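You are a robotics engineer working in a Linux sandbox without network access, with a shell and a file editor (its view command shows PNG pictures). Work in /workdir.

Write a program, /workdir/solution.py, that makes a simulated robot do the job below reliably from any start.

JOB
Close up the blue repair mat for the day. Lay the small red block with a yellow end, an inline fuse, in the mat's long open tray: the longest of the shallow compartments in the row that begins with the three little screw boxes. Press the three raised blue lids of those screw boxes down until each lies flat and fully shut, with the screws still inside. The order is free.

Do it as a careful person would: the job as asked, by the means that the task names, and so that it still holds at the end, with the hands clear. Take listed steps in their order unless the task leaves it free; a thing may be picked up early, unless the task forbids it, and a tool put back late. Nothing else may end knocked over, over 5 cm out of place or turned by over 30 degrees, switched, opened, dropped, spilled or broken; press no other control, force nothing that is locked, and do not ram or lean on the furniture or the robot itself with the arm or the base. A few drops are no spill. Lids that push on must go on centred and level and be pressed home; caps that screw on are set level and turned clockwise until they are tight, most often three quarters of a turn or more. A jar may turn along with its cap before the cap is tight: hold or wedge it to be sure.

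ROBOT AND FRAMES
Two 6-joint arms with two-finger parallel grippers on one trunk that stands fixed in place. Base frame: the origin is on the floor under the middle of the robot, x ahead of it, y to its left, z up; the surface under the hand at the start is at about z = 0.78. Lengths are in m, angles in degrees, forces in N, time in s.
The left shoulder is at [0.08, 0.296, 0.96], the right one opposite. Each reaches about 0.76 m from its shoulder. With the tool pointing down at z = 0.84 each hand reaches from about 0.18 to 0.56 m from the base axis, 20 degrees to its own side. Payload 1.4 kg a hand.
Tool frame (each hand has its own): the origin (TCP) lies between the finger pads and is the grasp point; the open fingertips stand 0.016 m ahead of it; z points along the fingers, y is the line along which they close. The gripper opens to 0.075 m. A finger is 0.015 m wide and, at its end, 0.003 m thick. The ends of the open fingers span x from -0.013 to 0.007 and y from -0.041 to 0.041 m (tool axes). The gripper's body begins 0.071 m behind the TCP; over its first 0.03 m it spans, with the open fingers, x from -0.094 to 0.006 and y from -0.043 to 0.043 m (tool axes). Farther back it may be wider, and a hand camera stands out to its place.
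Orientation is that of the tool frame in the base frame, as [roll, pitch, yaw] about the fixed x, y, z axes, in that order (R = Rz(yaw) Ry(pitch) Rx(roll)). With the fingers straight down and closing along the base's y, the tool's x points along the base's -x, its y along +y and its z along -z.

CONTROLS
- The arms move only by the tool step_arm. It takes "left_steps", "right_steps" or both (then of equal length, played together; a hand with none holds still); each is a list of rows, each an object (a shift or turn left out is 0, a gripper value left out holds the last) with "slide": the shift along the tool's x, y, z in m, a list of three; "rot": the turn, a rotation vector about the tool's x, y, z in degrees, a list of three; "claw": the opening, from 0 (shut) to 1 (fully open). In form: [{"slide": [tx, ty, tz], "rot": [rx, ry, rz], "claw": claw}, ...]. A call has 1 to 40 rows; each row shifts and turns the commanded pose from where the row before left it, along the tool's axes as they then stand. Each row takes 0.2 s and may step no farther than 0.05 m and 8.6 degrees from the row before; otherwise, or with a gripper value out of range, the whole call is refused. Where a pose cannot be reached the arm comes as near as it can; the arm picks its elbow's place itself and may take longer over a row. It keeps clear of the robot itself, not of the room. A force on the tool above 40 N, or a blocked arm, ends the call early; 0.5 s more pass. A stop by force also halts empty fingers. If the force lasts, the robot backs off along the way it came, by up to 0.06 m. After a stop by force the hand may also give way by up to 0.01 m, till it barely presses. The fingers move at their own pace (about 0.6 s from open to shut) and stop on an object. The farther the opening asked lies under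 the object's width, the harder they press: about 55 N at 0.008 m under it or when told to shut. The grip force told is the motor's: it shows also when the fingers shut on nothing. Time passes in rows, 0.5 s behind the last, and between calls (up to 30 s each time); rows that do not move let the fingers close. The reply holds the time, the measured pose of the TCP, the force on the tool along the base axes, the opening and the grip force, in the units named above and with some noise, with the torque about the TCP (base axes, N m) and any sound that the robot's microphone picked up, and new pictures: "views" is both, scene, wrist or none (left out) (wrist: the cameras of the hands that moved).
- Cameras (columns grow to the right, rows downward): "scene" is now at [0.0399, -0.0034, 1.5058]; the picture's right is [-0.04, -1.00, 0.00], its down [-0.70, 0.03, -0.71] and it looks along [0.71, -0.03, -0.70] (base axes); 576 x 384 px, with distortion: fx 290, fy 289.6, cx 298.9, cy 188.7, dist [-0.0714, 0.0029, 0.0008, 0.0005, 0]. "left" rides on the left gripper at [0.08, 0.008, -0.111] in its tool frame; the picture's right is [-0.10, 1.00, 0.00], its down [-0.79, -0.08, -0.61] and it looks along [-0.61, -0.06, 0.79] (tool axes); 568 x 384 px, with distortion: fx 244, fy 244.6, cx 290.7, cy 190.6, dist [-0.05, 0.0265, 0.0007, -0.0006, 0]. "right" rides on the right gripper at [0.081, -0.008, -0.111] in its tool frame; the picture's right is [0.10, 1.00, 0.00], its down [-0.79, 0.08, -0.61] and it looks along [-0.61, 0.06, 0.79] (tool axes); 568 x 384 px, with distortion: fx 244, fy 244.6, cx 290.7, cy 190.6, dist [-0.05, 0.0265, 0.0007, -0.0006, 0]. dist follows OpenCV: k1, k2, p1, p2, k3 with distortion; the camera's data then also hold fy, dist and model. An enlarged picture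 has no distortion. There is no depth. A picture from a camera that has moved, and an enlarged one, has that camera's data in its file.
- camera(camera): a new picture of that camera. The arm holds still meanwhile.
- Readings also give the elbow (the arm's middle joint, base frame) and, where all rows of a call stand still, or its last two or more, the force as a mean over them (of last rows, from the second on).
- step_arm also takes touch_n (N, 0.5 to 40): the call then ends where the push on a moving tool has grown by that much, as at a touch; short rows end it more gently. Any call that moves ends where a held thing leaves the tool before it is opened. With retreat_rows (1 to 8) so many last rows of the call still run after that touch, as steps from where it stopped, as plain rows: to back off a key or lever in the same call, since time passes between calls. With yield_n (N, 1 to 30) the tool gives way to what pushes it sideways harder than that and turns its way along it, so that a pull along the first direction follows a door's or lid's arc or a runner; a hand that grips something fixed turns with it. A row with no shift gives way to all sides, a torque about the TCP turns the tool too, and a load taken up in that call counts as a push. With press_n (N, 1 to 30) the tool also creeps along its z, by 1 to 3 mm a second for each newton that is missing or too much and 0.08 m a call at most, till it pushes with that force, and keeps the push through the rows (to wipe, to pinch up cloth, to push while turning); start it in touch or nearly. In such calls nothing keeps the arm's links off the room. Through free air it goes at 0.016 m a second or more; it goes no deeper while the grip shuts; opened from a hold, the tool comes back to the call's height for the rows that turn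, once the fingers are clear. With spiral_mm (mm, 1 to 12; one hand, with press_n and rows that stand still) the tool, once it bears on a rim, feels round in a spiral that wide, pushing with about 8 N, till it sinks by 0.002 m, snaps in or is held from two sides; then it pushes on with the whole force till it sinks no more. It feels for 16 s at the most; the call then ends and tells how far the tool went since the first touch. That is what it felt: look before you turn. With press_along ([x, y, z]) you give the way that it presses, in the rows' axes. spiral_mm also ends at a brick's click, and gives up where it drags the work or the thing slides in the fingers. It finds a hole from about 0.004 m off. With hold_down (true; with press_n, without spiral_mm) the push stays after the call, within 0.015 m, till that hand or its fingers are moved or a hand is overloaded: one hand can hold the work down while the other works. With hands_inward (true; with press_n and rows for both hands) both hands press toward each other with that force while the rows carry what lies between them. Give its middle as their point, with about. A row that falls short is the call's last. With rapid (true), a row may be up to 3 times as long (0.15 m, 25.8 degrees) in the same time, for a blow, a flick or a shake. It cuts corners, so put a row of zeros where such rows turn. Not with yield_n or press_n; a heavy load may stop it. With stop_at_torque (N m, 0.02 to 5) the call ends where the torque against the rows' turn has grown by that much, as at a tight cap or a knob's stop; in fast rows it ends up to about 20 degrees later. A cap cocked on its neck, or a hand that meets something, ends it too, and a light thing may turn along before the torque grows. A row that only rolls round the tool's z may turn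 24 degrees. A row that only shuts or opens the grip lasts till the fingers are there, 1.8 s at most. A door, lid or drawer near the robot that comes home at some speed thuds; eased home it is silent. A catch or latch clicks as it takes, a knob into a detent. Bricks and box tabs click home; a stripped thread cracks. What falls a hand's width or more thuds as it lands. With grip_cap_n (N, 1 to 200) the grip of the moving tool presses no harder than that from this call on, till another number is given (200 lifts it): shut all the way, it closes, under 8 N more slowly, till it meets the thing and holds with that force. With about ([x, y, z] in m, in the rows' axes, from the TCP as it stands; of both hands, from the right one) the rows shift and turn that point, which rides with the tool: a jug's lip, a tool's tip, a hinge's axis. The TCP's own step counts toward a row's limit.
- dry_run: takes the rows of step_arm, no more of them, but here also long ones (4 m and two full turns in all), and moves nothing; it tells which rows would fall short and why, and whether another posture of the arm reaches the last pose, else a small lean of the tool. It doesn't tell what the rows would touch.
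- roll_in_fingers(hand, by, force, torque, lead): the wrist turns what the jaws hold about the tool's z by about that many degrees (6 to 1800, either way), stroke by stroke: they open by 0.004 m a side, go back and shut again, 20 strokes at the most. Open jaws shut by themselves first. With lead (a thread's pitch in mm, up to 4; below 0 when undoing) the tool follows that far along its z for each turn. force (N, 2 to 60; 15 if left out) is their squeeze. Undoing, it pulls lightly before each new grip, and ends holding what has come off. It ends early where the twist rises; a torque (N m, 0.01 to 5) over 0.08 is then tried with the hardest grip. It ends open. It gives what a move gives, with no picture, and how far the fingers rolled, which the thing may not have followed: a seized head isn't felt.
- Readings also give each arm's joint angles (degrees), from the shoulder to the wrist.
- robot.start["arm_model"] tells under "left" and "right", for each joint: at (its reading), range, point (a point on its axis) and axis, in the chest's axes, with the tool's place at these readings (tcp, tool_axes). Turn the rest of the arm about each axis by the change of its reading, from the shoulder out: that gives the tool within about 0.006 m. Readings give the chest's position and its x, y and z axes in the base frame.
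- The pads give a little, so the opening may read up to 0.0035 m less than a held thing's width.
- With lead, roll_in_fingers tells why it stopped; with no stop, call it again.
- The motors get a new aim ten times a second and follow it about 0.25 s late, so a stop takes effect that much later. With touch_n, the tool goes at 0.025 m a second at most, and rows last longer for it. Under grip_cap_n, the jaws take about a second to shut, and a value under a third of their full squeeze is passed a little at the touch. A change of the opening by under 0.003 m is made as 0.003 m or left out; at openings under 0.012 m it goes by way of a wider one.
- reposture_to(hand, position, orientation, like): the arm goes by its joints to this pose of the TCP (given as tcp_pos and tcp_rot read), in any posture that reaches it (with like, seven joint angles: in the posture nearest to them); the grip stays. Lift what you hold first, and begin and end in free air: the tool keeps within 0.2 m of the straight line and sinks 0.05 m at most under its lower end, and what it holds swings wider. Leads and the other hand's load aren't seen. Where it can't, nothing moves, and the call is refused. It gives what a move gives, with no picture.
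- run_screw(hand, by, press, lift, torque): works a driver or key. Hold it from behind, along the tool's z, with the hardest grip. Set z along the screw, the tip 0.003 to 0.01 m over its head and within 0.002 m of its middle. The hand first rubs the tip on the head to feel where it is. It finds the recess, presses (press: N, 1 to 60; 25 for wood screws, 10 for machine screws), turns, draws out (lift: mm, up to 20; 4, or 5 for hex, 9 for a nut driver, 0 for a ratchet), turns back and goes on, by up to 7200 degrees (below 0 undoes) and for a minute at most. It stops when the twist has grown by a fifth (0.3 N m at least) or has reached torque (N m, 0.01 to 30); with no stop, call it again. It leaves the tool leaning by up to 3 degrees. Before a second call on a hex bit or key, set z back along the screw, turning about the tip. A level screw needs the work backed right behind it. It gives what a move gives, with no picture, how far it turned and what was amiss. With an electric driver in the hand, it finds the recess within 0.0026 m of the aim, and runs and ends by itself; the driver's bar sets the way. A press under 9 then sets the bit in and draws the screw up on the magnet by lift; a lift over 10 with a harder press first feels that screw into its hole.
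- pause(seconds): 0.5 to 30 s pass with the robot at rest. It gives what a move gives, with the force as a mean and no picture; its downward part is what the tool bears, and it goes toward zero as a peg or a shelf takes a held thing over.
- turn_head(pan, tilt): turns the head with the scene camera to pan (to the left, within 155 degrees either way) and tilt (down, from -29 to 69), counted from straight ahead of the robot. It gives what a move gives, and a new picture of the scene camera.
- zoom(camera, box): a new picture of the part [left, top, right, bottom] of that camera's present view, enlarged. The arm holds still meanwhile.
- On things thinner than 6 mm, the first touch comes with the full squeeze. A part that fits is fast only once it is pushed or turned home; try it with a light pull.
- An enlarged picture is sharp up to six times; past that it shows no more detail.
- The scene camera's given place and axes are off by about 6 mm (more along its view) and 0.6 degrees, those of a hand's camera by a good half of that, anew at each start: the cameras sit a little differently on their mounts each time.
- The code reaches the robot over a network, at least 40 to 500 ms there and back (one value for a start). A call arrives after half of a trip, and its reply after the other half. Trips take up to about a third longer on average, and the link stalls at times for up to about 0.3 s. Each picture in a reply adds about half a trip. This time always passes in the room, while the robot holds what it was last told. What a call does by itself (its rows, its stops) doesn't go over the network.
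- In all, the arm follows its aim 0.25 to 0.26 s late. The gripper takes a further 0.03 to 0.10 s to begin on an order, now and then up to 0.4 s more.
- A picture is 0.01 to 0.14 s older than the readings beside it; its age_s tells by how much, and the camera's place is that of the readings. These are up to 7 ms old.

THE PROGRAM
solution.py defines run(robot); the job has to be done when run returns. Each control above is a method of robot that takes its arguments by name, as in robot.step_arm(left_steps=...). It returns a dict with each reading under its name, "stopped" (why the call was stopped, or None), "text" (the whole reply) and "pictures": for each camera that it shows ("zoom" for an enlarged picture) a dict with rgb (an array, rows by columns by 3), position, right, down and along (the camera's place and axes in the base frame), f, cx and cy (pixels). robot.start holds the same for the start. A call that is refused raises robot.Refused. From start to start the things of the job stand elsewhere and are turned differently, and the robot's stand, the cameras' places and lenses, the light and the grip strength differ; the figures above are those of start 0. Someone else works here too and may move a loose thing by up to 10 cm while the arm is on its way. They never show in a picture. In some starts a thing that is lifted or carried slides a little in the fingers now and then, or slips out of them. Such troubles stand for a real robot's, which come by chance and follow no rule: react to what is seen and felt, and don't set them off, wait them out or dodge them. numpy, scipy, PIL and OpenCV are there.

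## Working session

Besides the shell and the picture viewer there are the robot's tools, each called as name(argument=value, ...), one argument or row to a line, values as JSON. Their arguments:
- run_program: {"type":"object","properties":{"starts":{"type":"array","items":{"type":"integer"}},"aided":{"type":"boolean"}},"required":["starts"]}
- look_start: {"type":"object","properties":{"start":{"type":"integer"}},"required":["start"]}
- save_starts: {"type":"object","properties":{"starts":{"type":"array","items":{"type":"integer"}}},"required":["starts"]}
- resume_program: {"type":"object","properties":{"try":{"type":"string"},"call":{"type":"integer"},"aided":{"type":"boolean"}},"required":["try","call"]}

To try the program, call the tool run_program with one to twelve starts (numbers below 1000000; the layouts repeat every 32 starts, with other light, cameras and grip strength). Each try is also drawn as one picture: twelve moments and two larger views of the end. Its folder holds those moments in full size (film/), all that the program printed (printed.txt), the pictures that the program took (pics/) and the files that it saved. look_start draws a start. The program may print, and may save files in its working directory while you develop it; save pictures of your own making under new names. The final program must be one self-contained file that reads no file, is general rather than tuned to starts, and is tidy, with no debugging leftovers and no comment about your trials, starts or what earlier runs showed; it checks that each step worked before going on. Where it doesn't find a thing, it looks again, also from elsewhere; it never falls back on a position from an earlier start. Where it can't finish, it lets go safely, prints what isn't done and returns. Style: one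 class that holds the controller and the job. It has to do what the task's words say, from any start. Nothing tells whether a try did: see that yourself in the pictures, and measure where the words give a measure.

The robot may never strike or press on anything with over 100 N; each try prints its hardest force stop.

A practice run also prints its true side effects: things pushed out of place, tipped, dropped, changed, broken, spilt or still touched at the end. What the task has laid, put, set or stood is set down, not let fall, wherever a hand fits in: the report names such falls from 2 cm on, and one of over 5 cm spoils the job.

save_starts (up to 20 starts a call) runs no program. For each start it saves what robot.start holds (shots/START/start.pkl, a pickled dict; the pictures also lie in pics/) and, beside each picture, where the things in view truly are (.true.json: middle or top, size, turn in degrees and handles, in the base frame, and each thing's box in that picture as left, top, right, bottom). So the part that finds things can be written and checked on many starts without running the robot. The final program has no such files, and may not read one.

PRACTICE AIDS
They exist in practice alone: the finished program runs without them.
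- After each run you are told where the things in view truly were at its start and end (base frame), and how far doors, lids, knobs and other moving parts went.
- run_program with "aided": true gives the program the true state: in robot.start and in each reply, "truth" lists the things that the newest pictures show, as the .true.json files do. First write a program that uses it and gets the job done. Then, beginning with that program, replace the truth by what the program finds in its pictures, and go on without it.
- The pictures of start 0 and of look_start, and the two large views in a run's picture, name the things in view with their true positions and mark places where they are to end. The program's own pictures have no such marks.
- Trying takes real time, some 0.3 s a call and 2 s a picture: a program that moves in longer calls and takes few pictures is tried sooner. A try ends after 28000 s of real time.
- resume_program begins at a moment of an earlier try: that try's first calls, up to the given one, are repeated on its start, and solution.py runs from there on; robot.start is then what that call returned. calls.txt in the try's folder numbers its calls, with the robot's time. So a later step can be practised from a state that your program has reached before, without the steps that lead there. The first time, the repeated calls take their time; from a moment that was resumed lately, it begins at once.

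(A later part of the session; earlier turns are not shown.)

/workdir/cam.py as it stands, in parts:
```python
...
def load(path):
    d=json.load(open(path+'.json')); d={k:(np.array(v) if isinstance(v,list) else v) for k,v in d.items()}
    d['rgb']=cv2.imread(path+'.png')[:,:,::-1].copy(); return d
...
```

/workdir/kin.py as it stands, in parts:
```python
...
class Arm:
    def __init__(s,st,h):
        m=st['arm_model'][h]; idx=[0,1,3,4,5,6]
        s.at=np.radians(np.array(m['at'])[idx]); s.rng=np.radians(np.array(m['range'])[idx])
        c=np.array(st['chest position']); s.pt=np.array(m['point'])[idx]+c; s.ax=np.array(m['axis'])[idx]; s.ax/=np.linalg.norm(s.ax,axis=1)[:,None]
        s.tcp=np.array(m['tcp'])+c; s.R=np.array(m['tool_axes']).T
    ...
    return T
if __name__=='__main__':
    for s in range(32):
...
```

View /workdir/v/a.png

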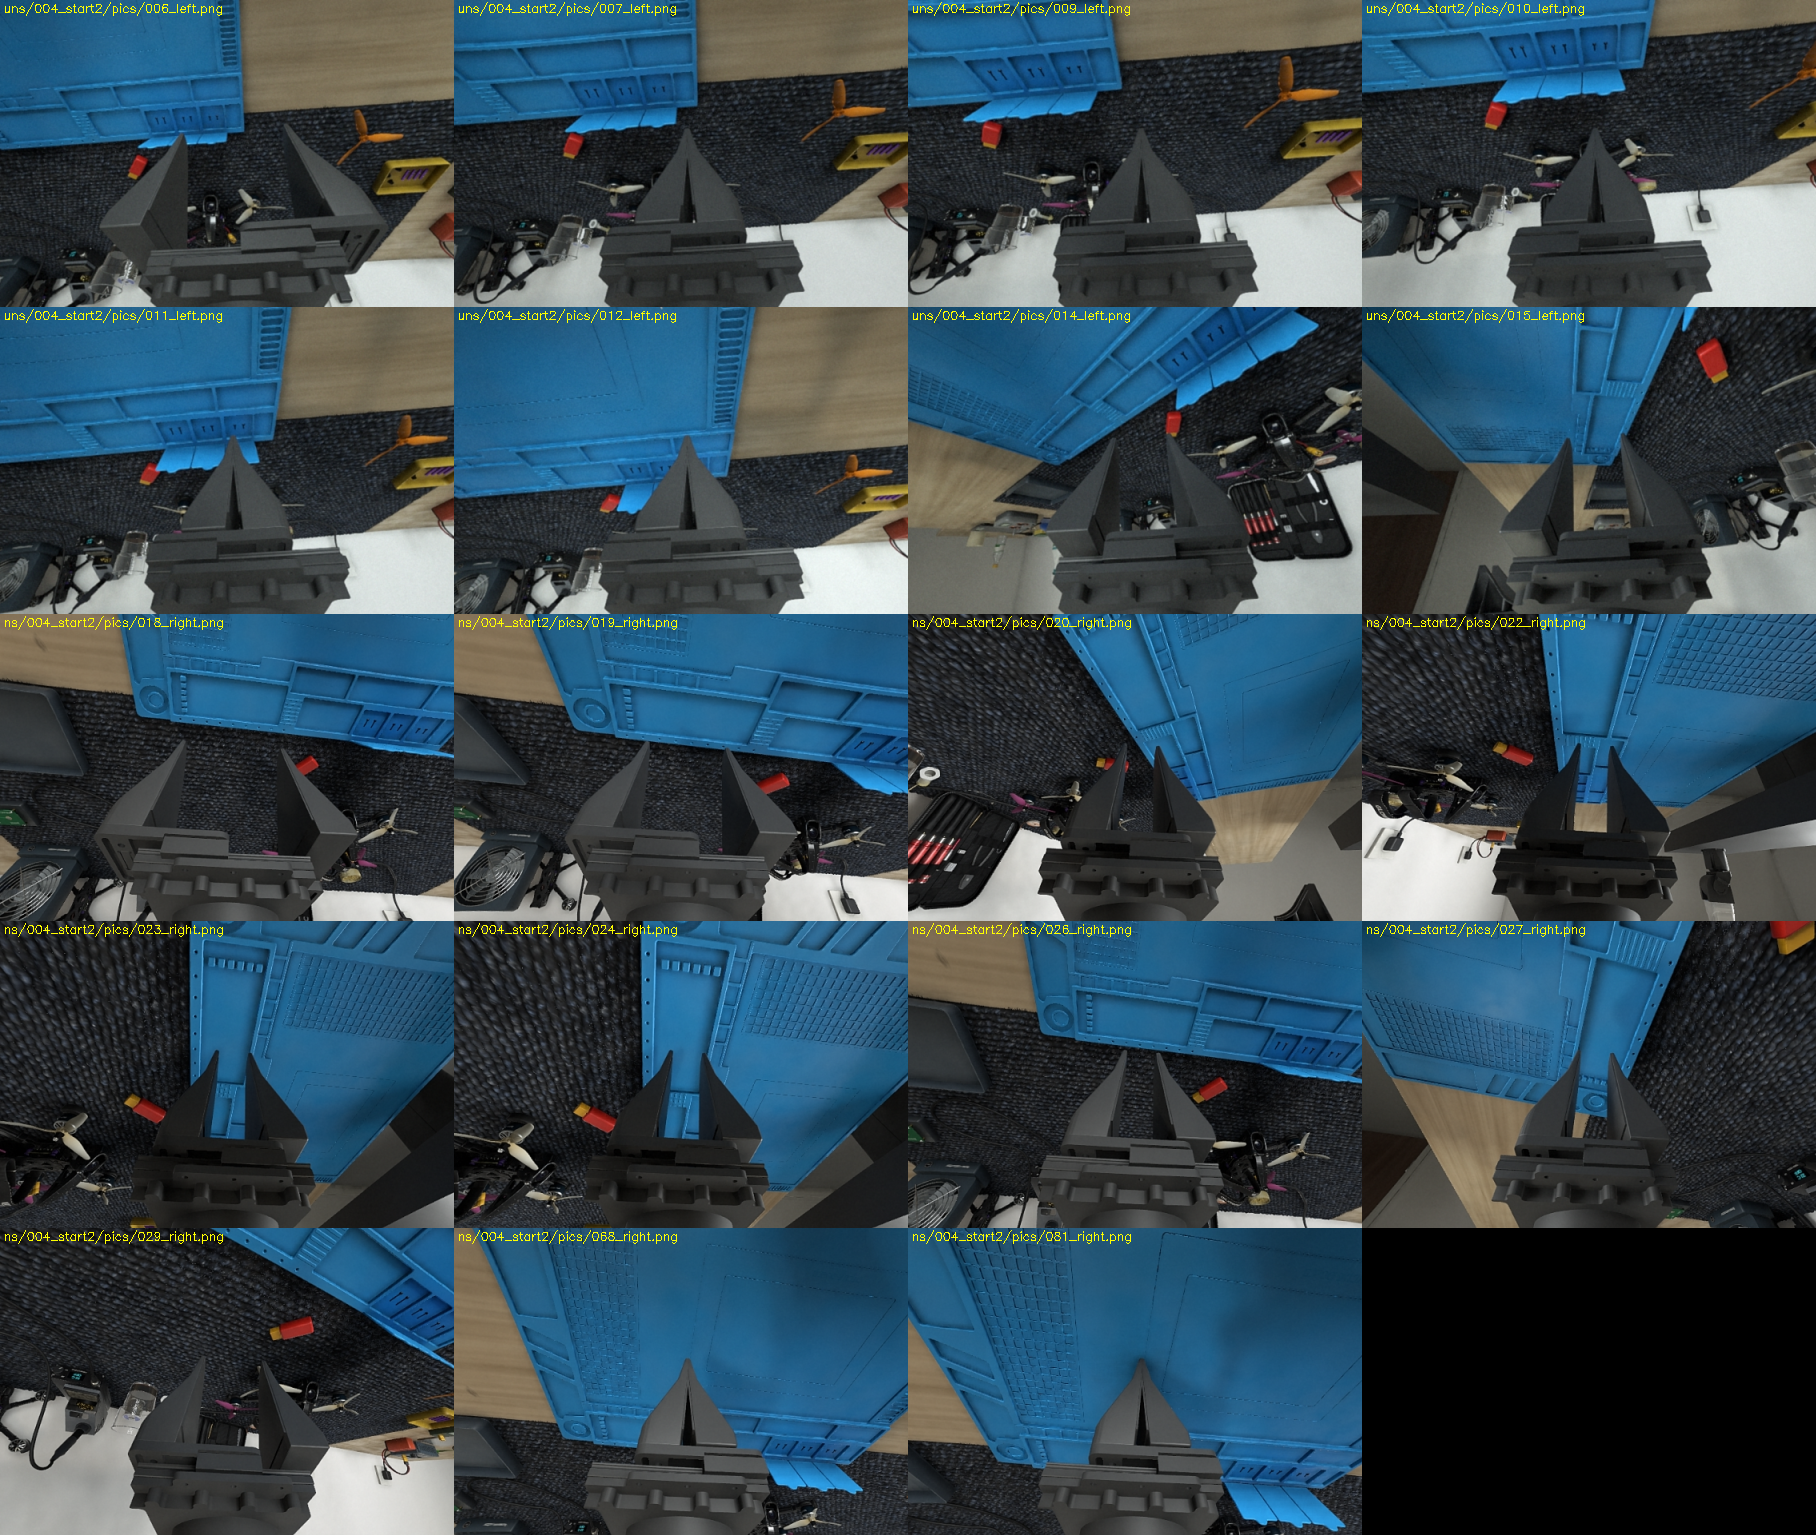

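```bash
cd /workdir; cat > fit.py <<'E'
import cv2, numpy as np
from scipy.spatial.transform import Rotation

POCKETS = [(0.1012, 0.1408, 0.1976, 0.2199), (0.1012, 0.1408, 0.1605, 0.1949), (0.1012, 0.1408, 0.1205, 0.1559),
           (0.1012, 0.1408, 0.0785, 0.1159), (0.0960, 0.1393, -0.0075, 0.0736), (0.0853, 0.1388, -0.1746, -0.0316),
           (0.0619, 0.0924, 0.1555, 0.2198), (0.0619, 0.0924, 0.0486, 0.1516), (0.0619, 0.0924, -0.0278, 0.0445)]
# from, to, height, normal, outline?
EDGES = [((0.1495, -0.177), (0.1495, 0.070), 0, (1, 0), 1), ((0.1495, 0.205), (0.1495, 0.223), 0, (1, 0), 1),
         ((0.1495, -0.220), (0.1495, -0.183), -0.004, (1, 0), 1),
         ((0.060, 0.2245), (0.148, 0.2245), -0.001, (0, 1), 1), ((-0.145, 0.2245), (0.055, 0.2245), -0.004, (0, 1), 1),
         ((-0.145, -0.2245), (0.145, -0.2245), -0.004, (0, -1), 1), ((-0.15, -0.22), (-0.15, 0.22), -0.006, (-1, 0), 1),
         ((0.058, -0.030), (0.058, 0.222), 0, (-1, 0), 0), ((0.080, -0.177), (0.080, -0.035), 0, (-1, 0), 0),
         ((0.082, -0.179), (0.146, -0.179), 0, (0, -1), 0), ((0.060, -0.0324), (0.078, -0.0324), 0, (0, -1), 0)]
def model():
    edges = list(EDGES)
    for x0, x1, y0, y1 in POCKETS:
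        e = 0.002
        edges += [((x0, y0+e), (x0, y1-e), 0, (1, 0), 0), ((x1, y0+e), (x1, y1-e), 0, (-1, 0), 0),
                  ((x0+e, y0), (x1-e, y0), 0, (0, 1), 0), ((x0+e, y1), (x1-e, y1), 0, (0, -1), 0)]
    rows = []
    for a, b, z, n, outline in edges:
        count = max(2, int(np.linalg.norm(np.subtract(a, b)) / 0.006))
        rows += [[*p, z, *n, 0, outline] for p in np.linspace(a, b, count)]
    rows = np.array(rows)
    return rows[:, :3], rows[:, 3:6], rows[:, 6] > 0
MP, MN, MO = model()

def frame(rot, pos):
    T = np.eye(4); T[:3, :3] = rot; T[:3, 3] = pos; return T
def apply(T, p): return np.asarray(p) @ T[:3, :3].T + T[:3, 3]
def inv(T): return frame(T[:3, :3].T, -T[:3, :3].T @ T[:3, 3])
def nudge(x, about):
    R = Rotation.from_rotvec(x[3:]).as_matrix()
    return frame(R, x[:3] + about - R @ about)
def campose(pic): return frame(np.column_stack([pic['right'], pic['down'], pic['along']]), pic['position'])
def project(pic, cam, P):
    d = (np.asarray(P) - cam[:3, 3]) @ cam[:3, :3]
    z = np.maximum(d[..., 2], 1e-3); x, y = np.clip(d[..., 0] / z, -2, 2), np.clip(d[..., 1] / z, -2, 2)
    k1, k2, p1, p2, _ = pic.get('dist', np.zeros(5)); r = x*x + y*y; s = 1 + k1*r + k2*r*r
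    u = x*s + 2*p1*x*y + p2*(r + 2*x*x); v = y*s + p1*(r + 2*y*y) + 2*p2*x*y
    uv = np.stack([pic['cx'] + pic['f']*u, pic['cy'] + pic.get('fy', pic['f'])*v], -1)
    uv[(d[..., 2] < 0.02) | (r > 3)] = -1000
    return uv
def sample(layer, uv):
    uv = uv.astype(np.float32)
    return cv2.remap(layer, uv[..., 0], uv[..., 1], cv2.INTER_LINEAR, borderValue=(np.nan,)*4)
def layers(pic):
    rgb = cv2.GaussianBlur(pic['rgb'].astype(np.float32), (0, 0), 0.6)
    r, g, b = rgb.transpose(2, 0, 1)
    blue = np.clip((np.minimum(b - r, 1.8*(g - r)) / (r + g + b + 40) - 0.08) / 0.16, 0, 1)
    return np.dstack([blue, np.log(g + b + 10)])
def step(inner, outer):
    outline = inner[..., 0] - outer[..., 0]
    rim = np.tanh((inner[..., 1] - outer[..., 1]) / 0.2) * np.minimum(inner[..., 0], outer[..., 0])**2
    return np.nan_to_num(rim), np.nan_to_num(outline)
def coarse(pic, lay, cam, reach, yaws, tilts, lifts, keep=4):
    res = 0.0015; n = int(reach / res); pad = reach + 0.03
    x0, y0 = -0.15 - pad, -0.225 - pad
    X, Y = np.meshgrid(np.arange(x0, -x0, res), np.arange(y0, -y0, res), indexing='ij')
    top = sample(lay, project(pic, cam, np.dstack([X, Y, 0*X])))
    maps = []
    for axis, sign in ((0, 1), (0, -1), (1, 1), (1, -1)):
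        for m in step(np.roll(top, sign, axis), np.roll(top, -sign, axis)):
            m = cv2.GaussianBlur(cv2.dilate(np.maximum(m, 0), np.ones((3, 3))), (0, 0), 1.0)
            maps.append(m - cv2.blur(m, (21, 21)))
    win = np.lib.stride_tricks.sliding_window_view(np.array(maps), (2*n+1, 2*n+1), axis=(1, 2))
    which = 2*np.where(MN[:, 0] != 0, (MN[:, 0] < 0)*1, 2 + (MN[:, 1] < 0)) + MO
    eye = cam[:3, 3]; found = []
    about = eye - cam[:3, 2] * eye[2] / min(cam[2, 2], -0.8)
    about[2] = 0
    for yaw in yaws:
        for tx in tilts:
            for ty in tilts:
                for lift in lifts:
                    move = nudge(np.r_[0, 0, lift, np.radians([tx, ty, yaw])], about)
                    p = apply(move, MP); p = eye + (p - eye) * (eye[2] / (eye[2] - p[:, 2]))[:, None]
                    i = np.round((p[:, 0] - x0) / res).astype(int) - n; j = np.round((p[:, 1] - y0) / res).astype(int) - n
                    ok = (i >= 0) & (j >= 0) & (i < win.shape[1]) & (j < win.shape[2])
                    s = win[which[ok], i[ok], j[ok]].sum(0)
                    a, b = np.unravel_index(s.argmax(), s.shape)
                    found.append((s[a, b], inv(frame(np.eye(3), [(a-n)*res, (b-n)*res, 0]) @ move) @ cam))
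    found.sort(key=lambda f: -f[0])
    return [f[1] for f in found[:keep]]
def search(pic, lay, cam, reach):
    s = np.linspace(-reach, reach, 25); w = 0.001
    P = MP[:, None] + s[None, :, None] * MN[:, None]
    rim, outline = step(sample(lay, project(pic, cam, P - w*MN[:, None])), sample(lay, project(pic, cam, P + w*MN[:, None])))
    resp = np.where(MO[:, None], outline, rim)
    k = (resp * (1 - 0.3*(s/reach)**2)).argmax(1)
    return s[k], resp[np.arange(len(k)), k]
def refine(pic, lay, cam, prior, sig):
    for reach in (0.005, 0.004, 0.003, 0.002, 0.002):
        off, strength = search(pic, lay, cam, reach)
        ok = strength > 0.15
        if ok.sum() < 20: return cam, 0, 0
        P, N, w0 = MP[ok], MN[ok], np.sqrt(np.minimum(strength[ok], 0.6) / 0.6)
        ray = P - cam[:3, 3]; G = N.copy(); G[:, 2] = -(N*ray).sum(1) / ray[:, 2]
        eye = cam[:3, 3]
        J = -np.hstack([G, np.cross(P - eye, G)])
        e0 = np.r_[eye - prior[:3, 3], Rotation.from_matrix(cam[:3, :3] @ prior[:3, :3].T).as_rotvec()]
        x = np.zeros(6)
        for _ in range(5):
            w = w0 / (1 + ((J @ x - off[ok]) / (reach/3))**2) / 0.002**2
            H = J.T @ (J*w[:, None]) + np.diag(1/sig**2)
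            x = np.linalg.solve(H, J.T @ (w*off[ok]) - e0/sig**2)
        cam = nudge(x, eye) @ cam
    off, strength = search(pic, lay, cam, 0.002)
    good = (strength > 0.15) & (np.abs(off) < 0.001)
    seen = sample(lay, project(pic, cam, MP[:, None] - 0.002*MN[:, None]))[:, 0, 0] > 0.7
    return cam, good.sum(), good.sum() / max(seen.sum(), 1)
def fit(pic, cam, scene=False):
    lay = layers(pic)
    if scene: c = coarse(pic, lay, cam, 0.03, (-2, 0, 2), (0,), (0,), 2); sig = np.r_[[0.01]*3, np.radians([0.7, 0.7, 3])]
    else: c = coarse(pic, lay, cam, 0.04, (-6, -3, 0, 3, 6), (-4, 0, 4), (-0.012, 0, 0.012)); sig = np.r_[[0.02]*3, np.radians([5]*3)]
    return max((refine(pic, lay, k, cam, sig) for k in c), key=lambda r: r[1])
def draw(pic, cam):
    im = pic['rgb'][:, :, ::-1].copy()
    for u, v in project(pic, cam, MP): cv2.circle(im, (int(u*8), int(v*8)), 6, (0, 0, 255), -1, cv2.LINE_AA, 3)
    return im
E
cat > t1.py <<'E'
import pickle,sys,time
from fit import *
np.set_printoptions(precision=1,suppress=True,linewidth=200)
out={}
for run in sys.argv[1:]:
    log=pickle.load(open(f'runs/{run}/log.pkl','rb')); m=[t for r in log for t in r['truth'] if t['name']=='silicone repair mat'][0]['centre']
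    M=frame(np.eye(3),[m[0],m[1],0.789]); ims=[]; out[run]=[]
    for r in log[1:]:
        h=r.get('hand')
        if h not in r['pictures']: continue
        pic=r['pictures'][h]; c0=campose(pic); t=time.time()
        cam,n,fr=fit(pic,inv(M)@c0); ims.append(draw(pic,cam))
        T=frame(Rotation.from_euler('xyz',r[h+'_tcp_rot'],degrees=True).as_matrix(),r[h+'_tcp_pos'])
        Tt=M@cam@inv(c0)@T; out[run].append((h,np.array(r[h+'_joint angles']),T,Tt,n,fr))
        print(h[0],np.array(r[h+'_joint angles']).round(0),n,round(fr,2),'dp',(Tt[:3,3]-T[:3,3])*1000,'dr',np.degrees(Rotation.from_matrix(Tt[:3,:3]@T[:3,:3].T).as_rotvec()),'tool',np.degrees(Rotation.from_matrix(T[:3,:3].T@Tt[:3,:3]).as_rotvec()),round(time.time()-t,1))
    while len(ims)%4: ims.append(ims[0]*0)
    cv2.imwrite(f'v/{run}.png',cv2.resize(np.vstack([np.hstack(ims[i:i+4]) for i in range(0,len(ims),4)]),None,fx=.8,fy=.8,interpolation=cv2.INTER_AREA)); print()
pickle.dump(out,open('fits.pkl','wb'))
E
python3 t1.py 004_start1 004_start2 004_start6
```

```text
l [26. 48.  0. 48. 84. 90. 26.] 310 0.76 dp [7.4 3.2 3. ] dr [ 1.9  0.7 -2.1] tool [-1.9  0.7  2.1] 0.2
l [27. 40.  0. 69. 58. 96. 27.] 221 0.81 dp [5.6 2.8 2.9] dr [ 2.5  1.8 -1.6] tool [-2.   1.8  2.2] 0.1
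l [22. 38.  0. 75. 49. 97. 21.] 133 0.9 dp [1.6 1.2 2.7] dr [ 2.5  0.6 -2.1] tool [-1.7  0.6  2.8] 0.1
l [ 32.  42.   0.  69.  48. 102.  29.] 89 0.75 dp [5.4 3.2 2.2] dr [ 2.8  1.8 -2.1] tool [-1.6  1.8  3.1] 0.1
l [34. 38.  0. 78. 52. 99. 33.] 275 0.73 dp [6.7 3.5 3.1] dr [ 2.9  1.5 -1.7] tool [-2.3  1.5  2.4] 0.1
l [38. 33.  0. 93. 43. 99. 36.] 281 0.72 dp [2.8 4.7 2.3] dr [ 2.9 -0.7 -1.6] tool [-2.4 -0.7  2.3] 0.1
l [42. 44.  0. 63. 48. 91.  3.] 171 0.75 dp [ 7.1  1.4 -2.4] dr [ 2.  -1.1 -1.5] tool [-1.4  0.4  2.3] 0.1
l [ 44.  66.   0.  20.  72.  76. -33.] 160 0.75 dp [ -1.    5.3 -13.1] dr [ 2.7 -0.2 -1. ] tool [-0.2  2.6  1.3] 0.1
r [20. 44.  0. 57. 78. 90. 20.] 304 0.77 dp [ 3.1 -2.5  4.7] dr [ 0.6  1.3 -3.7] tool [-0.6  1.2  3.7] 0.1
r [22. 33.  0. 90. 44. 96. 22.] 214 0.75 dp [ 1.2 -2.8  3.5] dr [ 0.9  2.4 -3.4] tool [-0.1  2.4  3.5] 0.1
r [ 21.  28.   0.  90.  48.  78. -37.] 281 0.81 dp [-3.9 -1.9  0.5] dr [ 1.   1.5 -3.2] tool [-0.7 -0.1  3.6] 0.1
r [ 19.  31.   0.  92.  48.  67. -69.] 245 0.82 dp [-4.7 -2.6  1.4] dr [ 0.3  1.6 -3.3] tool [-0.1 -0.3  3.7] 0.1
r [ 28.  40.   0.  80.  60.  90. -63.] 143 0.74 dp [-2.8  7.2  5.4] dr [-0.7  0.4 -3.6] tool [-0.4  0.7  3.6] 0.1
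r [ 28.  42.   0.  81.  57.  90. -63.] 115 0.64 dp [-4.  20.1  2.8] dr [ 0.3  0.  -3.8] tool [ 0.  -0.3  3.8] 0.1
r [21. 46.  0. 61. 74. 90. 20.] 290 0.81 dp [ 1.6 -0.9  4.1] dr [ 0.4  1.  -3.4] tool [-0.5  1.   3.4] 0.1
r [ 17.  34.   0.  88.  58.  90. 101.] 127 0.79 dp [ 4.5 -4.1  4.2] dr [ 0.2  0.4 -3. ] tool [0.4 0.3 3. ] 0.1
r [23. 40.  0. 68. 46. 92.  4.] 89 0.8 dp [-4.  -5.4  2.3] dr [ 1.5  1.5 -3.6] tool [-0.2  0.9  4.1] 0.1
r [ 34.  26.   0. 106.  49.  90.  33.] 207 0.62 dp [ 2.6 -2.8  4.9] dr [-0.1  0.7 -3.7] tool [0.  0.7 3.7] 0.1
r [ 34.  31.   0. 108.  41.  90.  34.] 163 0.62 dp [ 3.8 -3.   4.8] dr [-0.2  0.8 -3.8] tool [0.2 0.8 3.8] 0.1

l [24. 50.  0. 42. 87. 90. 24.] 295 0.76 dp [0.4 1.5 0.1] dr [ 1.6 -0.5  1.8] tool [-1.7 -0.5 -1.7] 0.1
l [25. 41.  0. 66. 60. 96. 24.] 240 0.78 dp [-0.7  0.9 -0.3] dr [ 1.4 -0.2  2.2] tool [-1.9 -0.2 -1.8] 0.1
l [20. 39.  0. 71. 51. 96. 19.] 170 0.85 dp [-4.3 -1.5  1.7] dr [ 1.6 -0.9  2.3] tool [-2.3 -0.9 -1.7] 0.1
l [ 29.  42.   0.  66.  50. 102.  26.] 158 0.73 dp [ 2.9 -0.3 -0.8] dr [1.2 2.1 1.8] tool [-1.9  2.  -1.1] 0.1
l [32. 38.  0. 76. 54. 98. 31.] 240 0.66 dp [4.7 0.9 1.7] dr [2.1 2.6 2.2] tool [-2.6  2.6 -1.6] 0.1
l [35. 32.  0. 92. 45. 98. 34.] 236 0.64 dp [ 1.9  4.5 -2.7] dr [ 1.  -0.8  1.5] tool [-1.4 -0.8 -1.2] 0.1
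l [40. 44.  0. 60. 50. 91.  0.] 245 0.71 dp [-0.5  3.4 -1.3] dr [1.7 0.1 2.7] tool [-2.3  1.2 -1.9] 0.1
l [ 42.  65.   0.  21.  73.  75. -35.] 216 0.73 dp [-0.8  3.3 -5.7] dr [1.9 0.2 2.6] tool [-1.2  1.9 -2.3] 0.1
r [12. 55.  0. 37. 86. 90. 12.] 314 0.79 dp [-4.8 -4.7  6.5] dr [-0.6  1.9  1. ] tool [ 0.5  2.  -1. ] 0.1
r [13. 38.  0. 82. 46. 93. 13.] 219 0.73 dp [-7.5 -4.9  5.1] dr [-0.9  2.3  0.9] tool [ 0.6  2.3 -1.1] 0.1
r [ 12.  34.   0.  80.  53.  75. -46.] 300 0.83 dp [-3.1 -7.4  1. ] dr [-0.8  1.   1. ] tool [-0.7  1.2 -0.8] 0.1
r [ 10.  38.   0.  80.  57.  66. -79.] 273 0.85 dp [ 0.4 -7.8  2.1] dr [-0.7  0.4  1. ] tool [-0.8  0.7 -0.7] 0.1
r [ 19.  44.   0.  72.  63.  90. -72.] 190 0.94 dp [ 1.8 -9.9  8.5] dr [-0.8  0.5  0.9] tool [-0.5  0.8 -0.9] 0.1
r [ 19.  45.   0.  74.  59.  90. -72.] 166 0.92 dp [  2.  -10.5   9.1] dr [-0.6  0.4  0.6] tool [-0.4  0.6 -0.6] 0.1
r [13. 54.  0. 45. 81. 90. 12.] 310 0.8 dp [-5.6 -2.5  8.7] dr [-0.7  1.5  1.3] tool [ 0.7  1.5 -1.3] 0.1
r [ 8. 42.  0. 77. 62. 90. 92.] 138 0.83 dp [-2.8  7.   6.4] dr [-0.7  1.4  1.7] tool [ 1.5 -0.6 -1.7] 0.1
r [15. 47.  0. 57. 50. 88. -4.] 138 0.83 dp [-9.2 -8.9  2.5] dr [-1.5  1.5  0.1] tool [ 0.8  1.9 -0.5] 0.1
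r [ 23.  28.   0. 102.  50.  90.  23.] 203 0.6 dp [-2.9 -4.2  9.8] dr [-1.3  1.3  0.8] tool [ 1.3  1.3 -0.8] 0.1
r [ 23.  33.   0. 105.  41.  90.  23.] 188 0.65 dp [-4.2 -4.4  9.1] dr [-1.4  1.1  1. ] tool [ 1.3  1.1 -1. ] 0.1

l [21. 41.  0. 60. 79. 90. 21.] 332 0.81 dp [ 3.7  3.9 -1.3] dr [0.9 2.6 0.5] tool [-0.9  2.6 -0.5] 0.1
l [22. 35.  0. 77. 55. 95. 21.] 236 0.84 dp [ 1.3  4.3 -3. ] dr [1.2 2.6 0.8] tool [-1.3  2.6 -0.5] 0.1
l [16. 34.  0. 81. 46. 96. 16.] 130 0.92 dp [ 1.1  3.2 -3.8] dr [0.8 2.5 0.3] tool [-0.8  2.5 -0. ] 0.1
l [ 26.  36.   0.  78.  43. 100.  24.] 100 0.84 dp [ 4.2  4.3 -4.8] dr [ 0.8  3.5 -0. ] tool [-0.8  3.5  0.4] 0.1
l [29. 31.  0. 88. 48. 98. 28.] 291 0.77 dp [ 1.4  5.9 -2.8] dr [1.1 1.8 0.7] tool [-1.3  1.8 -0.4] 0.1
l [ 32.  27.   0. 102.  39.  98.  31.] 293 0.75 dp [ 0.4  6.6 -3.1] dr [1.3 1.7 0.8] tool [-1.5  1.7 -0.4] 0.1
l [38. 36.  0. 76. 43. 89. -2.] 173 0.71 dp [ 4.2  5.7 -7.3] dr [1.4 1.5 0.7] tool [-0.5  2.1 -0.5] 0.1
l [ 40.  48.   0.  55.  57.  74. -37.] 180 0.85 dp [ 3.   4.1 -8.9] dr [1.6 1.2 0.9] tool [ 0.4  1.8 -1.2] 0.1
r [26. 51.  0. 44. 84. 90. 26.] 306 0.78 dp [ 6.2 -3.3 -8.1] dr [0.6 1.9 1.6] tool [-0.6  1.9 -1.5] 0.1
r [28. 38.  0. 82. 48. 97. 28.] 219 0.78 dp [ 5.8 -4.8 -8.7] dr [-0.4  2.8  1.6] tool [-0.   2.8 -1.6] 0.1
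r [ 28.  32.   0.  84.  48.  80. -31.] 288 0.85 dp [  1.1   2.8 -11.3] dr [-0.4  0.8  1.6] tool [-0.9  0.8 -1.3] 0.1
r [ 25.  34.   0.  86.  48.  68. -63.] 261 0.89 dp [-3.   4.  -8.4] dr [-0.3  0.2  1.4] tool [-0.8  0.3 -1.2] 0.1
r [ 33.  46.   0.  69.  64.  90. -57.] 152 0.68 dp [-0.3 26.6 -8.2] dr [-1.1  1.2  1.5] tool [-1.2  1.  -1.5] 0.1
r [ 33.  48.   0.  70.  61.  90. -57.] 147 0.82 dp [ 0.2 14.5 -7.4] dr [-1.8  1.5  1.7] tool [-1.5  1.8 -1.7] 0.1
r [26. 52.  0. 50. 79. 90. 26.] 286 0.8 dp [ 4.6 -2.2 -9. ] dr [0.  2.6 1.7] tool [-0.   2.6 -1.7] 0.1
r [ 23.  38.   0.  82.  60.  90. 108.] 124 0.82 dp [ 1.3 -7.4 -8.7] dr [0.1 1.4 1.6] tool [ 1.4  0.2 -1.6] 0.1
r [28. 47.  0. 58. 51. 94.  8.] 104 0.87 dp [ 3.  -3.5 -7.8] dr [-1.1  0.6  0.9] tool [ 0.3  0.9 -1.1] 0.1
r [40. 31.  0. 97. 52. 90. 40.] 228 0.65 dp [ 5.3 -4.7 -7.3] dr [-0.5  1.3  1.5] tool [ 0.6  1.3 -1.5] 0.1
r [40. 36.  0. 99. 44. 90. 40.] 173 0.58 dp [ 5.6 -5.4 -7. ] dr [-0.6  1.5  1.6] tool [ 0.6  1.5 -1.6] 0.1
```

```bash
cd /workdir; cat fit.py > exp2.py; cat >> exp2.py <<'E'

import pickle
np.set_printoptions(precision=1,suppress=True,linewidth=200)
TIP=np.array([-0.003,0,0.016]); DOWN=np.diag([-1.,1,-1])
def toolT(p):
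    R=Rotation.from_euler('ZYX',[p[3],-p[4],p[5]],degrees=True).as_matrix()@DOWN
    return frame(R,p[:3]-R@TIP)
def tipv(T):
    y,p,r=Rotation.from_matrix(T[:3,:3]@DOWN).as_euler('ZYX',degrees=True); return np.r_[apply(T,TIP),y,-p,r]
def run(robot):
    r=robot.start; log=[r]; T={}
    def read(h): return frame(Rotation.from_euler('xyz',r[h+'_tcp_rot'],degrees=True).as_matrix(),r[h+'_tcp_pos'])
    def note(x,h=None,tag=''):
        nonlocal r
        x['hand']=h; x['tag']=tag; log.append(x); T.update({t['name']:t for t in x.get('truth',[])})
        if 'left_tcp_pos' in x: r=x
        return x
    note(r)
    def go(h,way,claw=None,views='none',speed=0.03,tag='',**kw):
        a=tipv(read(h)); rows=[]; Ta=toolT(a)
        for b in np.atleast_2d(way):
            n=int(max(np.linalg.norm(b[:3]-a[:3])/speed,np.linalg.norm(b[3:]-a[3:])/7))+1
            for c in np.linspace(a,b,n+1)[1:]:
                Tc=toolT(c); d=inv(Ta)@Tc; Ta=Tc
                rows.append(dict(slide=d[:3,3].tolist(),rot=np.degrees(Rotation.from_matrix(d[:3,:3]).as_rotvec()).tolist()))
                if claw is not None: rows[-1]['claw']=claw
            a=b
        note(robot.step_arm(**{h+'_steps':rows},views=views,**kw),h,tag)
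        rep(h,tag,b)
    def rep(h,tag,b=None):
        e=tipv(read(h))
        print(tag,h,'t',r['time'],'at',e[:3]*1000,e[3:],'err',None if b is None else (e-b)[:3]*1000,'F',r[h+'_force'],r['stopped'],[T[n+' screw box lid']['now'] for n in ('first','second','third')],[l for l in r['text'].split('\n') if 'sound' in l or 'press' in l or 'click' in l])
    go('left',[0.30,0.38,0.97,0,0,0]); go('right',[0.28,-0.46,0.97,0,0,0])
    note(robot.turn_head(pan=-6,tilt=56),None,'scene')
    m=np.array(T['silicone repair mat']['centre']); m[2]=0.789
    def szoom(P,w,tag):
        pic=[x for x in log if 'scene' in x['pictures']][-1]['pictures']['scene']
        u,v=project(pic,campose(pic),np.array([P]))[0]
        note(robot.zoom(camera='scene',box=[int(u-w),int(v-w*2/3),int(u+w),int(v+w*2/3)]),None,tag)
    szoom(m+[0.05,0,0],125,'mat'); szoom(m+[0.12,0.138,0],48,'lids'); szoom(T['inline fuse']['centre'],48,'fuse')
    for h,y in (('right',-0.09),('left',0.10)):
        go(h,np.r_[m+[0.02,y,0.08],0,0,0],claw=1,views='wrist',tag='calib')
        note(robot.zoom(camera=h,box=[182,85,398,231]),h,'open')
        go(h,np.r_[m+[0.02,y,0.08],0,0,0],claw=0,tag='calib')
        note(robot.zoom(camera=h,box=[182,85,398,231]),h,'shut')
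        go(h,np.r_[m+[-0.01,y,0.02],0,0,0])
        go(h,np.r_[m+[-0.01,y,-0.02],0,0,0],touch_n=4,views='wrist',tag='touch')
        go(h,np.r_[m+[-0.01,y,0.08],0,0,0])
        if h=='right':
            f=T['inline fuse']; yaw=(f['yaw']+70)%180-70
            go(h,np.r_[m+[0.1,-0.1,0.10],yaw/2,15,0],claw=0.7,views='wrist',tag='via')
            go(h,np.r_[f['centre'][:2],0.84,yaw,25,0],claw=0.7,views='wrist',tag='over')
            note(robot.zoom(camera=h,box=[182,40,398,186]),h,'fuse'); szoom(f['centre'],70,'hand')
            go('right',[np.r_[m+[0.1,-0.1,0.10],0,15,0],[0.28,-0.46,0.97,0,0,0]])
    h='left'; pitch=20 if m[1]>-0.08 else 28
    for k,y in enumerate((0.178,0.138,0.097)):
        H=m+[0.149,y,0.001]
        def at(a,rad): return np.r_[H+[-rad*np.cos(np.radians(a))+0.007,0,rad*np.sin(np.radians(a))+0.003],0,pitch,0]
        go(h,at(88,0.08),views='wrist',tag='above')
        go(h,at(88,0.045),views='wrist',tag='behind',speed=0.01)
        for a in (70,50,30,15,0): go(h,at(a,0.045),views='wrist',tag=f'arc{a}',speed=0.006)
        if k==0:
            for i in range(6): go(h,tipv(read(h))-[0,0,0.006,0,0,0],views='wrist',tag='push',speed=0.003)
            go(h,tipv(read(h))+[0,0,0.08,0,0,0],views='wrist',tag='up')
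        elif k==1:
            for F in (5,10,20):
                note(robot.step_arm(left_steps=[{}]*10,press_n=F,press_along=(read(h)[:3,:3].T@[0,0,-1]).tolist(),views='wrist'),h); rep(h,f'press{F}')
            print(r['text'])
            go(h,tipv(read(h))+[0,0,0.06,0,0,0],views='wrist',tag='up')
        else:
            go(h,tipv(read(h))+[0,0,0.06,0,0,0],views='wrist',tag='up')
    go('left',[0.30,0.38,0.97,0,0,0],views='both',tag='end')
    szoom(m+[0.12,0.138,0],48,'lids')
    pickle.dump(log,open('log.pkl','wb'))
E
cp exp2.py solution.py
```

```text
(no output)
```

run_program(
  starts=[6],
  aided=true,
)

```text
start 6: the program ran to its end; ended at 84 s after 60 calls; force stops 0; side effects: none; picture: runs/005_start6/film.png
truly, at the start (base frame, m): inline fuse middle [0.606, -0.132, 0.786], turned -30.0 degrees; long mat tray top [0.447, -0.089, 0.783], turned -90.0 degrees; first screw box lid middle [0.474, 0.178, 0.815], turned to 70.0 degrees (shut 0.0, open 150.0); second screw box lid middle [0.474, 0.138, 0.815], turned to 70.0 degrees (shut 0.0, open 150.0); third screw box lid middle [0.474, 0.097, 0.815], turned to 70.0 degrees (shut 0.0, open 150.0); propeller tray middle [0.527, -0.4, 0.789], turned -90.0 degrees; silicone repair mat middle [0.335, 0.0, 0.784], turned -90.0 degrees; clockwise spare propeller middle [0.522, 0.419, 0.784], turned -40.0 degrees; propeller nut middle [0.651, 0.238, 0.818], turned -90.0 degrees; anticlockwise propeller middle [0.648, 0.25, 0.812], turned -90.0 degrees; front right motor middle [0.651, 0.238, 0.799], turned to -0.0 degrees (shut 0.0, open 360.0); throttle stick middle [0.591, -0.718, 0.84], turned to -0.0 degrees (shut 0.0, open 48.0); propeller nut middle [0.654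, 0.059, 0.818], turned -90.0 degrees; clockwise propeller middle [0.661, 0.068, 0.812], turned -90.0 degrees
truly, at the end (base frame, m): inline fuse middle [0.606, -0.132, 0.786], turned -30.0 degrees; long mat tray top [0.447, -0.089, 0.783], turned -90.0 degrees; first screw box lid middle [0.457, 0.178, 0.79], turned to -0.0 degrees (shut 0.0, open 150.0); second screw box lid middle [0.457, 0.138, 0.79], turned to -0.0 degrees (shut 0.0, open 150.0); third screw box lid middle [0.458, 0.097, 0.794], turned to 9.3 degrees (shut 0.0, open 150.0); clockwise spare propeller middle [0.522, 0.419, 0.784], turned -40.0 degrees; propeller tray middle [0.527, -0.4, 0.789], turned -90.0 degrees; spare nut middle [0.613, 0.512, 0.786], turned -67.0 degrees; propeller nut middle [0.651, 0.238, 0.818], turned -90.0 degrees; standoff middle [0.617, 0.549, 0.784], turned -90.0 degrees; nut tray middle [0.617, 0.55, 0.789], turned -90.0 degrees; anticlockwise propeller middle [0.648, 0.25, 0.812], turned -90.0 degrees; spare nut middle [0.634, 0.527, 0.786], turned -43.0 degrees; standoff middle [0.617, 0.561, 0.784], turned -90.0 degrees; front right motor middle [0.651, 0.238, 0.799], turned to -0.0 degrees (shut 0.0, open 360.0); silicone repair mat middle [0.335, 0.0, 0.784], turned -90.0 degrees
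truly, parts that move: first screw box lid turns from 0 (shut) to 150 (open) degrees: 70 at the start, -0 to 70 on the way, -0 at the end; second screw box lid turns from 0 (shut) to 150 (open) degrees: 70 at the start, -0 to 70 on the way, -0 at the end; third screw box lid turns from 0 (shut) to 150 (open) degrees: 70 at the start, 9.3 to 70 on the way, 9.3 at the end; front right motor turns from 0 (shut) to 360 (open) degrees: -0 at the start, -0 to -0 on the way, -0 at the end; throttle stick turns from 0 (shut) to 48 (open) degrees: -0 at the start, -0 to -0 on the way, -0 at the end; front left motor turns from 0 (shut) to 360 (open) degrees: -0 at the start, -0 to -0 on the way, -0 at the end; rear left motor turns from 0 (shut) to 360 (open) degrees: -0 at the start, -0 to -0 on the way, -0 at the end; temperature dial turns from 0 (shut) to 270 (open) degrees: 0 at the start, 0 to 0 on the way, 0 at the end
, 1.5] None [-0.0, 7.1, 69.7] []
press5 left t 62.6 at [449.6 136.1 797.4] [ 0.3 21.4 -0.6] err None F [-0.5, 1.2, 7.9] None [-0.0, 2.7, 69.7] []
press10 left t 65.3 at [450.3 135.7 794.7] [ 0.3 21.6 -0.7] err None F [-3.7, 2.1, 12.1] None [-0.0, -0.0, 69.6] ['heard: click']
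press20 left t 67.9 at [450.4 135.9 793.2] [ 0.2 21.6 -0.6] err None F [-4.6, 2.4, 21.4] None [-0.0, -0.0, 69.6] []
time: 67.9
left_tcp_pos: [0.4417, 0.136, 0.807]
left_tcp_rot: [-179.4, 21.6, -179.8]
left_force: [-4.6, 2.4, 21.4]
left_mean force: [-3.78, 1.45, 19.42]
left_torque: [0.08, 0.29, 0.04]
left_finger_gap: 0.0
left_finger_force: 35.6
left_joint angles: [24.2, 31.8, 0.0, 104.9, 23.2, 98.2, 22.8]
left_elbow: [0.2051, 0.235, 1.1841]
right_tcp_pos: [0.275, -0.4569, 0.988]
right_tcp_rot: [-179.1, -0.8, 179.2]
right_force: [0.5, 0.8, -0.8]
right_mean force: [-0.05, -0.04, 0.03]
right_torque: [-0.02, 0.0, 0.0]
right_finger_gap: 0.052
right_finger_force: 0.2
right_joint angles: [-30.7, 6.9, 0.0, 95.6, 77.8, 91.2, -29.9]
right_elbow: [0.1042, -0.3261, 1.2221]
left joints allow a turn about the tool's z of: [140.0, -90.0]
chest position: [-0.0004, 0.0001, 0.9602]
chest axes: [[1.0, 0.0, 0.0005], [0.0, 1.0, 0.0], [-0.0005, 0.0, 1.0]]
head pan, tilt: [-5.9, 56.0]
up left t 69.2 at [440.9 140.2 804.3] [-0.3 19.   0.6] err [ -9.4   4.4 -48.9] F [0.8, 0.0, -3.0] None [-0.0, -0.0, 69.6] []
above left t 70.7 at [492.6  96.5 887.9] [ 0.2 22.1 -1.1] err [ 4.4 -0.5 15. ] F [-8.7, 5.5, -2.1] None [-0.0, -0.0, 69.6] []
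behind left t 72.6 at [490.9  94.9 843.4] [ 0.1 20.4 -0.3] err [ 1.5 -2.1  5.5] F [1.4, 0.1, 2.8] None [-0.0, -0.0, 69.6] []
arc70 left t 73.9 at [471.3  99.6 820.6] [-0.3 18.3  0.7] err [ -4.3   2.6 -14.7] F [3.9, -1.1, -1.2] None [-0.0, -0.0, 41.8] []
arc50 left t 74.9 at [463.5  96.5 829.1] [ 0.2 19.9  0.1] err [ 1.4 -0.5  1.6] F [7.3, -3.1, -0.8] None [-0.0, -0.0, 41.8] []
arc30 left t 76.2 at [452.6  97.7 815.9] [ 0.  20.2  0.1] err [0.6 0.7 0.4] F [5.6, -3.0, -0.8] None [-0.0, -0.0, 24.2] []
arc15 left t 77.5 at [447.9  96.8 805.8] [-0.  20.4 -0.1] err [ 0.4 -0.2  1.2] F [4.9, -3.2, 0.0] None [-0.0, -0.0, 11.3] []
arc0 left t 78.9 at [450.9  94.5 804. ] [ 0.2 21.3 -0.7] err [ 4.9 -2.5 11. ] F [1.0, 0.7, 2.6] None [-0.0, -0.0, 9.3] []
up left t 80.2 at [447.2  96.7 849.2] [-0.1 19.9  0.1] err [ -3.7   2.2 -14.8] F [1.4, 1.4, -2.5] None [-0.0, -0.0, 9.3] []
end left t 83.2 at [298.3 377.3 970. ] [ 0.3 -0.1 -0.5] err [-1.7 -2.7 -0. ] F [0.3, -0.2, -2.4] None [-0.0, -0.0, 9.3] []
```

```bash
cd /workdir; head -36 runs/005_start6/printed.txt | cut -c1-200; cat > show.py <<'E'
import pickle,sys,cv2,numpy as np
def grid(ims,out,cols=4,scale=0.8):
    ims=[cv2.resize(i,(576,384)) if i.shape[:2]!=(384,576) else i for i in ims]
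    while len(ims)%cols: ims.append(ims[0]*0)
    cv2.imwrite(out,cv2.resize(np.vstack([np.hstack(ims[i:i+cols]) for i in range(0,len(ims),cols)]),None,fx=scale,fy=scale,interpolation=cv2.INTER_AREA))
def lab(pic,t):
    im=pic['rgb'][:,:,::-1].copy(); cv2.putText(im,t,(4,16),0,0.6,(0,255,255),1); return im
if __name__=='__main__':
    log=pickle.load(open(f'runs/{sys.argv[1]}/log.pkl','rb')); tags=sys.argv[2].split(',')
    grid([lab(p,f"{i} {r['tag']} {k}") for i,r in enumerate(log) for k,p in r['pictures'].items() if r['tag'] in tags],'v/a.png',4,0.75)
E
python3 show.py 005_start6 lids,fuse,open,shut,hand,over,via,behind
```

```text
 left t 2.0 at [296.4 379.2 970.4] [ 0.1 -0.3  0.2] err [-3.6 -0.8  0.4] F [-0.9, -1.4, 0.3] None [70.0, 70.0, 70.0] []
 right t 3.0 at [ 279.4 -459.9  969.5] [-0.3  0.1 -0.3] err [-0.6  0.1 -0.5] F [-3.6, 3.0, -2.6] None [70.0, 70.0, 70.0] []
calib right t 8.1 at [353.1 -87.4 873.3] [ 0.6 -0.   0.8] err [-1.9  2.6  4.3] F [-1.5, -0.5, 0.1] None [70.0, 70.0, 70.0] []
calib right t 9.6 at [355.4 -89.6 870.9] [-0.2  0.2  0.2] err [0.4 0.4 1.9] F [-0.3, -0.3, 1.3] None [70.0, 70.0, 70.0] []
 right t 11.0 at [327.3 -90.5 810.8] [-0.1  0.1 -0. ] err [ 2.3 -0.5  1.8] F [3.6, 2.4, 1.0] None [70.0, 70.0, 70.0] []
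touch right t 13.1 at [323.8 -92.6 784.4] [-0.1 -0.5 -0.4] err [-1.2 -2.6 15.4] F [-1.2, -1.5, 0.9] stopped in row 2 (right hand): the force on the tool changed by as much as was asked; the commanded 
 right t 14.4 at [322.4 -90.7 862.1] [ 0.  -0.8 -0.5] err [-2.6 -0.7 -6.9] F [-0.5, -0.8, -2.0] None [70.0, 70.0, 70.0] []
via right t 15.8 at [433.8 -98.8 898.5] [-14.8  15.7   0.6] err [-1.2  1.2  9.5] F [-4.3, -2.2, 0.4] None [70.0, 70.0, 70.0] []
over right t 17.9 at [ 603.7 -128.6  849.6] [-29.8  25.6   1.5] err [-2.3  3.4  9.6] F [-5.2, -1.3, 0.5] None [70.0, 70.0, 70.0] []
 right t 22.9 at [ 276.5 -457.   972.1] [-0.8 -0.9 -0.9] err [-3.5  3.   2.1] F [-3.0, 1.7, -1.4] None [70.0, 70.0, 70.0] []
calib left t 25.7 at [353.2 101.5 870.4] [ 0.  -0.1 -0.1] err [-1.8  1.5  1.4] F [-7.7, 4.4, -0.7] None [70.0, 70.0, 70.0] []
calib left t 27.2 at [355.6 100.3 869.1] [-0.1  0.1 -0.1] err [0.6 0.3 0.1] F [-3.0, 2.5, -0.6] None [70.0, 70.0, 70.0] []
 left t 28.6 at [329.8  98.  811.2] [-0.1  0.4 -0.4] err [ 4.8 -2.   2.2] F [2.4, 0.0, 1.5] None [70.0, 70.0, 70.0] []
touch left t 30.7 at [325.4  99.3 784. ] [0.1 0.1 0.2] err [ 0.4 -0.7 15. ] F [-0.4, -0.4, -2.0] stopped in row 2 (left hand): the force on the tool changed by as much as was asked; the commanded pose
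 left t 32.0 at [322.2 102.2 862.8] [ 0.1 -0.9  0.9] err [-2.8  2.2 -6.2] F [0.7, -0.4, -2.3] None [70.0, 70.0, 70.0] []
above left t 34.0 at [486.3 175.4 880.9] [ 0.3 20.7 -0.9] err [-1.9 -2.6  7.9] F [-7.5, 1.2, -1.0] None [70.0, 70.0, 70.0] []
behind left t 35.7 at [493.9 176.2 842.7] [ 0.1 20.6 -0.4] err [ 4.5 -1.8  4.7] F [-2.2, 0.1, 1.1] None [70.0, 70.0, 70.0] []
arc70 left t 37.1 at [474.7 180.7 825. ] [-0.4 18.8  0.7] err [ -0.9   2.7 -10.3] F [8.3, -2.4, -0.3] None [54.1, 69.9, 69.9] []
arc50 left t 38.4 at [461.3 179.3 827.3] [ 0.1 19.8 -0. ] err [-0.7  1.3 -0.2] F [3.7, -1.1, -0.4] None [43.3, 69.9, 69.9] []
arc30 left t 39.7 at [451.8 177.7 815.1] [-0.1 19.9  0. ] err [-0.3 -0.3 -0.4] F [5.2, 0.4, 0.3] None [23.8, 69.9, 69.9] []
arc15 left t 40.7 at [448.7 176.5 807.7] [-0.1 20.2 -0.2] err [ 1.2 -1.5  3.1] F [3.2, -0.2, 0.5] None [14.5, 69.9, 69.9] []
arc0 left t 42.0 at [449.5 177.3 801. ] [ 0.2 21.3 -0.2] err [ 3.5 -0.7  8. ] F [0.4, 0.6, 2.1] None [6.9, 69.9, 69.9] []
push left t 43.2 at [449.1 177.3 798.4] [ 0.3 21.4 -0.2] err [-0.4  0.   3.4] F [-0.1, 0.8, 4.1] None [3.7, 69.9, 69.9] []
push left t 44.5 at [449.1 177.  797.5] [ 0.3 21.4 -0.2] err [ 0.  -0.3  5.1] F [-1.4, 0.4, 7.9] None [3.2, 69.9, 69.9] []
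push left t 45.8 at [449.5 177.1 796.7] [ 0.3 21.5 -0.2] err [0.3 0.1 5.2] F [-1.9, -0.2, 10.6] None [2.7, 69.8, 69.8] []
push left t 47.0 at [449.9 176.6 793.9] [ 0.3 21.6 -0.2] err [ 0.4 -0.5  3.2] F [-2.6, 2.0, 15.3] None [-0.0, 69.8, 69.8] ['heard: click']
push left t 48.3 at [450.1 176.9 793.5] [ 0.3 21.7 -0.2] err [0.2 0.3 5.6] F [-3.9, 0.8, 16.8] None [-0.0, 69.8, 69.8] []
push left t 49.5 at [450.1 177.1 793.2] [ 0.3 21.7 -0.2] err [0.  0.2 5.7] F [-4.2, 1.9, 20.5] None [-0.0, 69.8, 69.8] []
up left t 50.8 at [445.  178.6 832.7] [ 0.  19.9  0.4] err [ -5.1   1.5 -40.6] F [-2.8, 2.2, -2.3] None [-0.0, 69.8, 69.8] []
above left t 52.1 at [489.8 138.7 881.4] [ 0.2 21.2 -0.5] err [1.6 0.7 8.4] F [-9.1, 4.3, -2.4] None [-0.0, 69.8, 69.8] []
behind left t 53.8 at [492.7 136.9 842.4] [ 0.1 20.4 -0.1] err [ 3.3 -1.1  4.5] F [-6.3, 4.1, -0.5] None [-0.0, 69.8, 69.8] []
arc70 left t 55.3 at [471.9 139.  823.5] [-0.3 18.7  0.5] err [ -3.7   1.  -11.8] F [4.9, -1.5, -0.1] None [-0.0, 51.2, 69.8] []
arc50 left t 56.4 at [462.3 138.9 828.8] [ 0.3 19.5 -0. ] err [0.2 0.9 1.3] F [8.9, -2.7, -1.4] None [-0.0, 45.7, 69.7] []
arc30 left t 57.6 at [452.2 137.7 814.9] [ 0.1 20.1 -0. ] err [ 0.2 -0.3 -0.6] F [8.7, -3.1, -2.2] None [-0.0, 23.2, 69.7] []
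arc15 left t 58.7 at [447.3 137.1 805.9] [ 0.1 20.2 -0. ] err [-0.2 -0.9  1.3] F [5.1, -1.1, -1.0] None [-0.0, 11.0, 69.7] []
arc0 left t 60.0 at [449.4 136.2 801.5] [ 0.2 21.2 -0.5] err [ 3.4 -1.8  8.5] F [-0.3, -0.2, 1.5] None [-0.0, 7.1, 69.7] []
```

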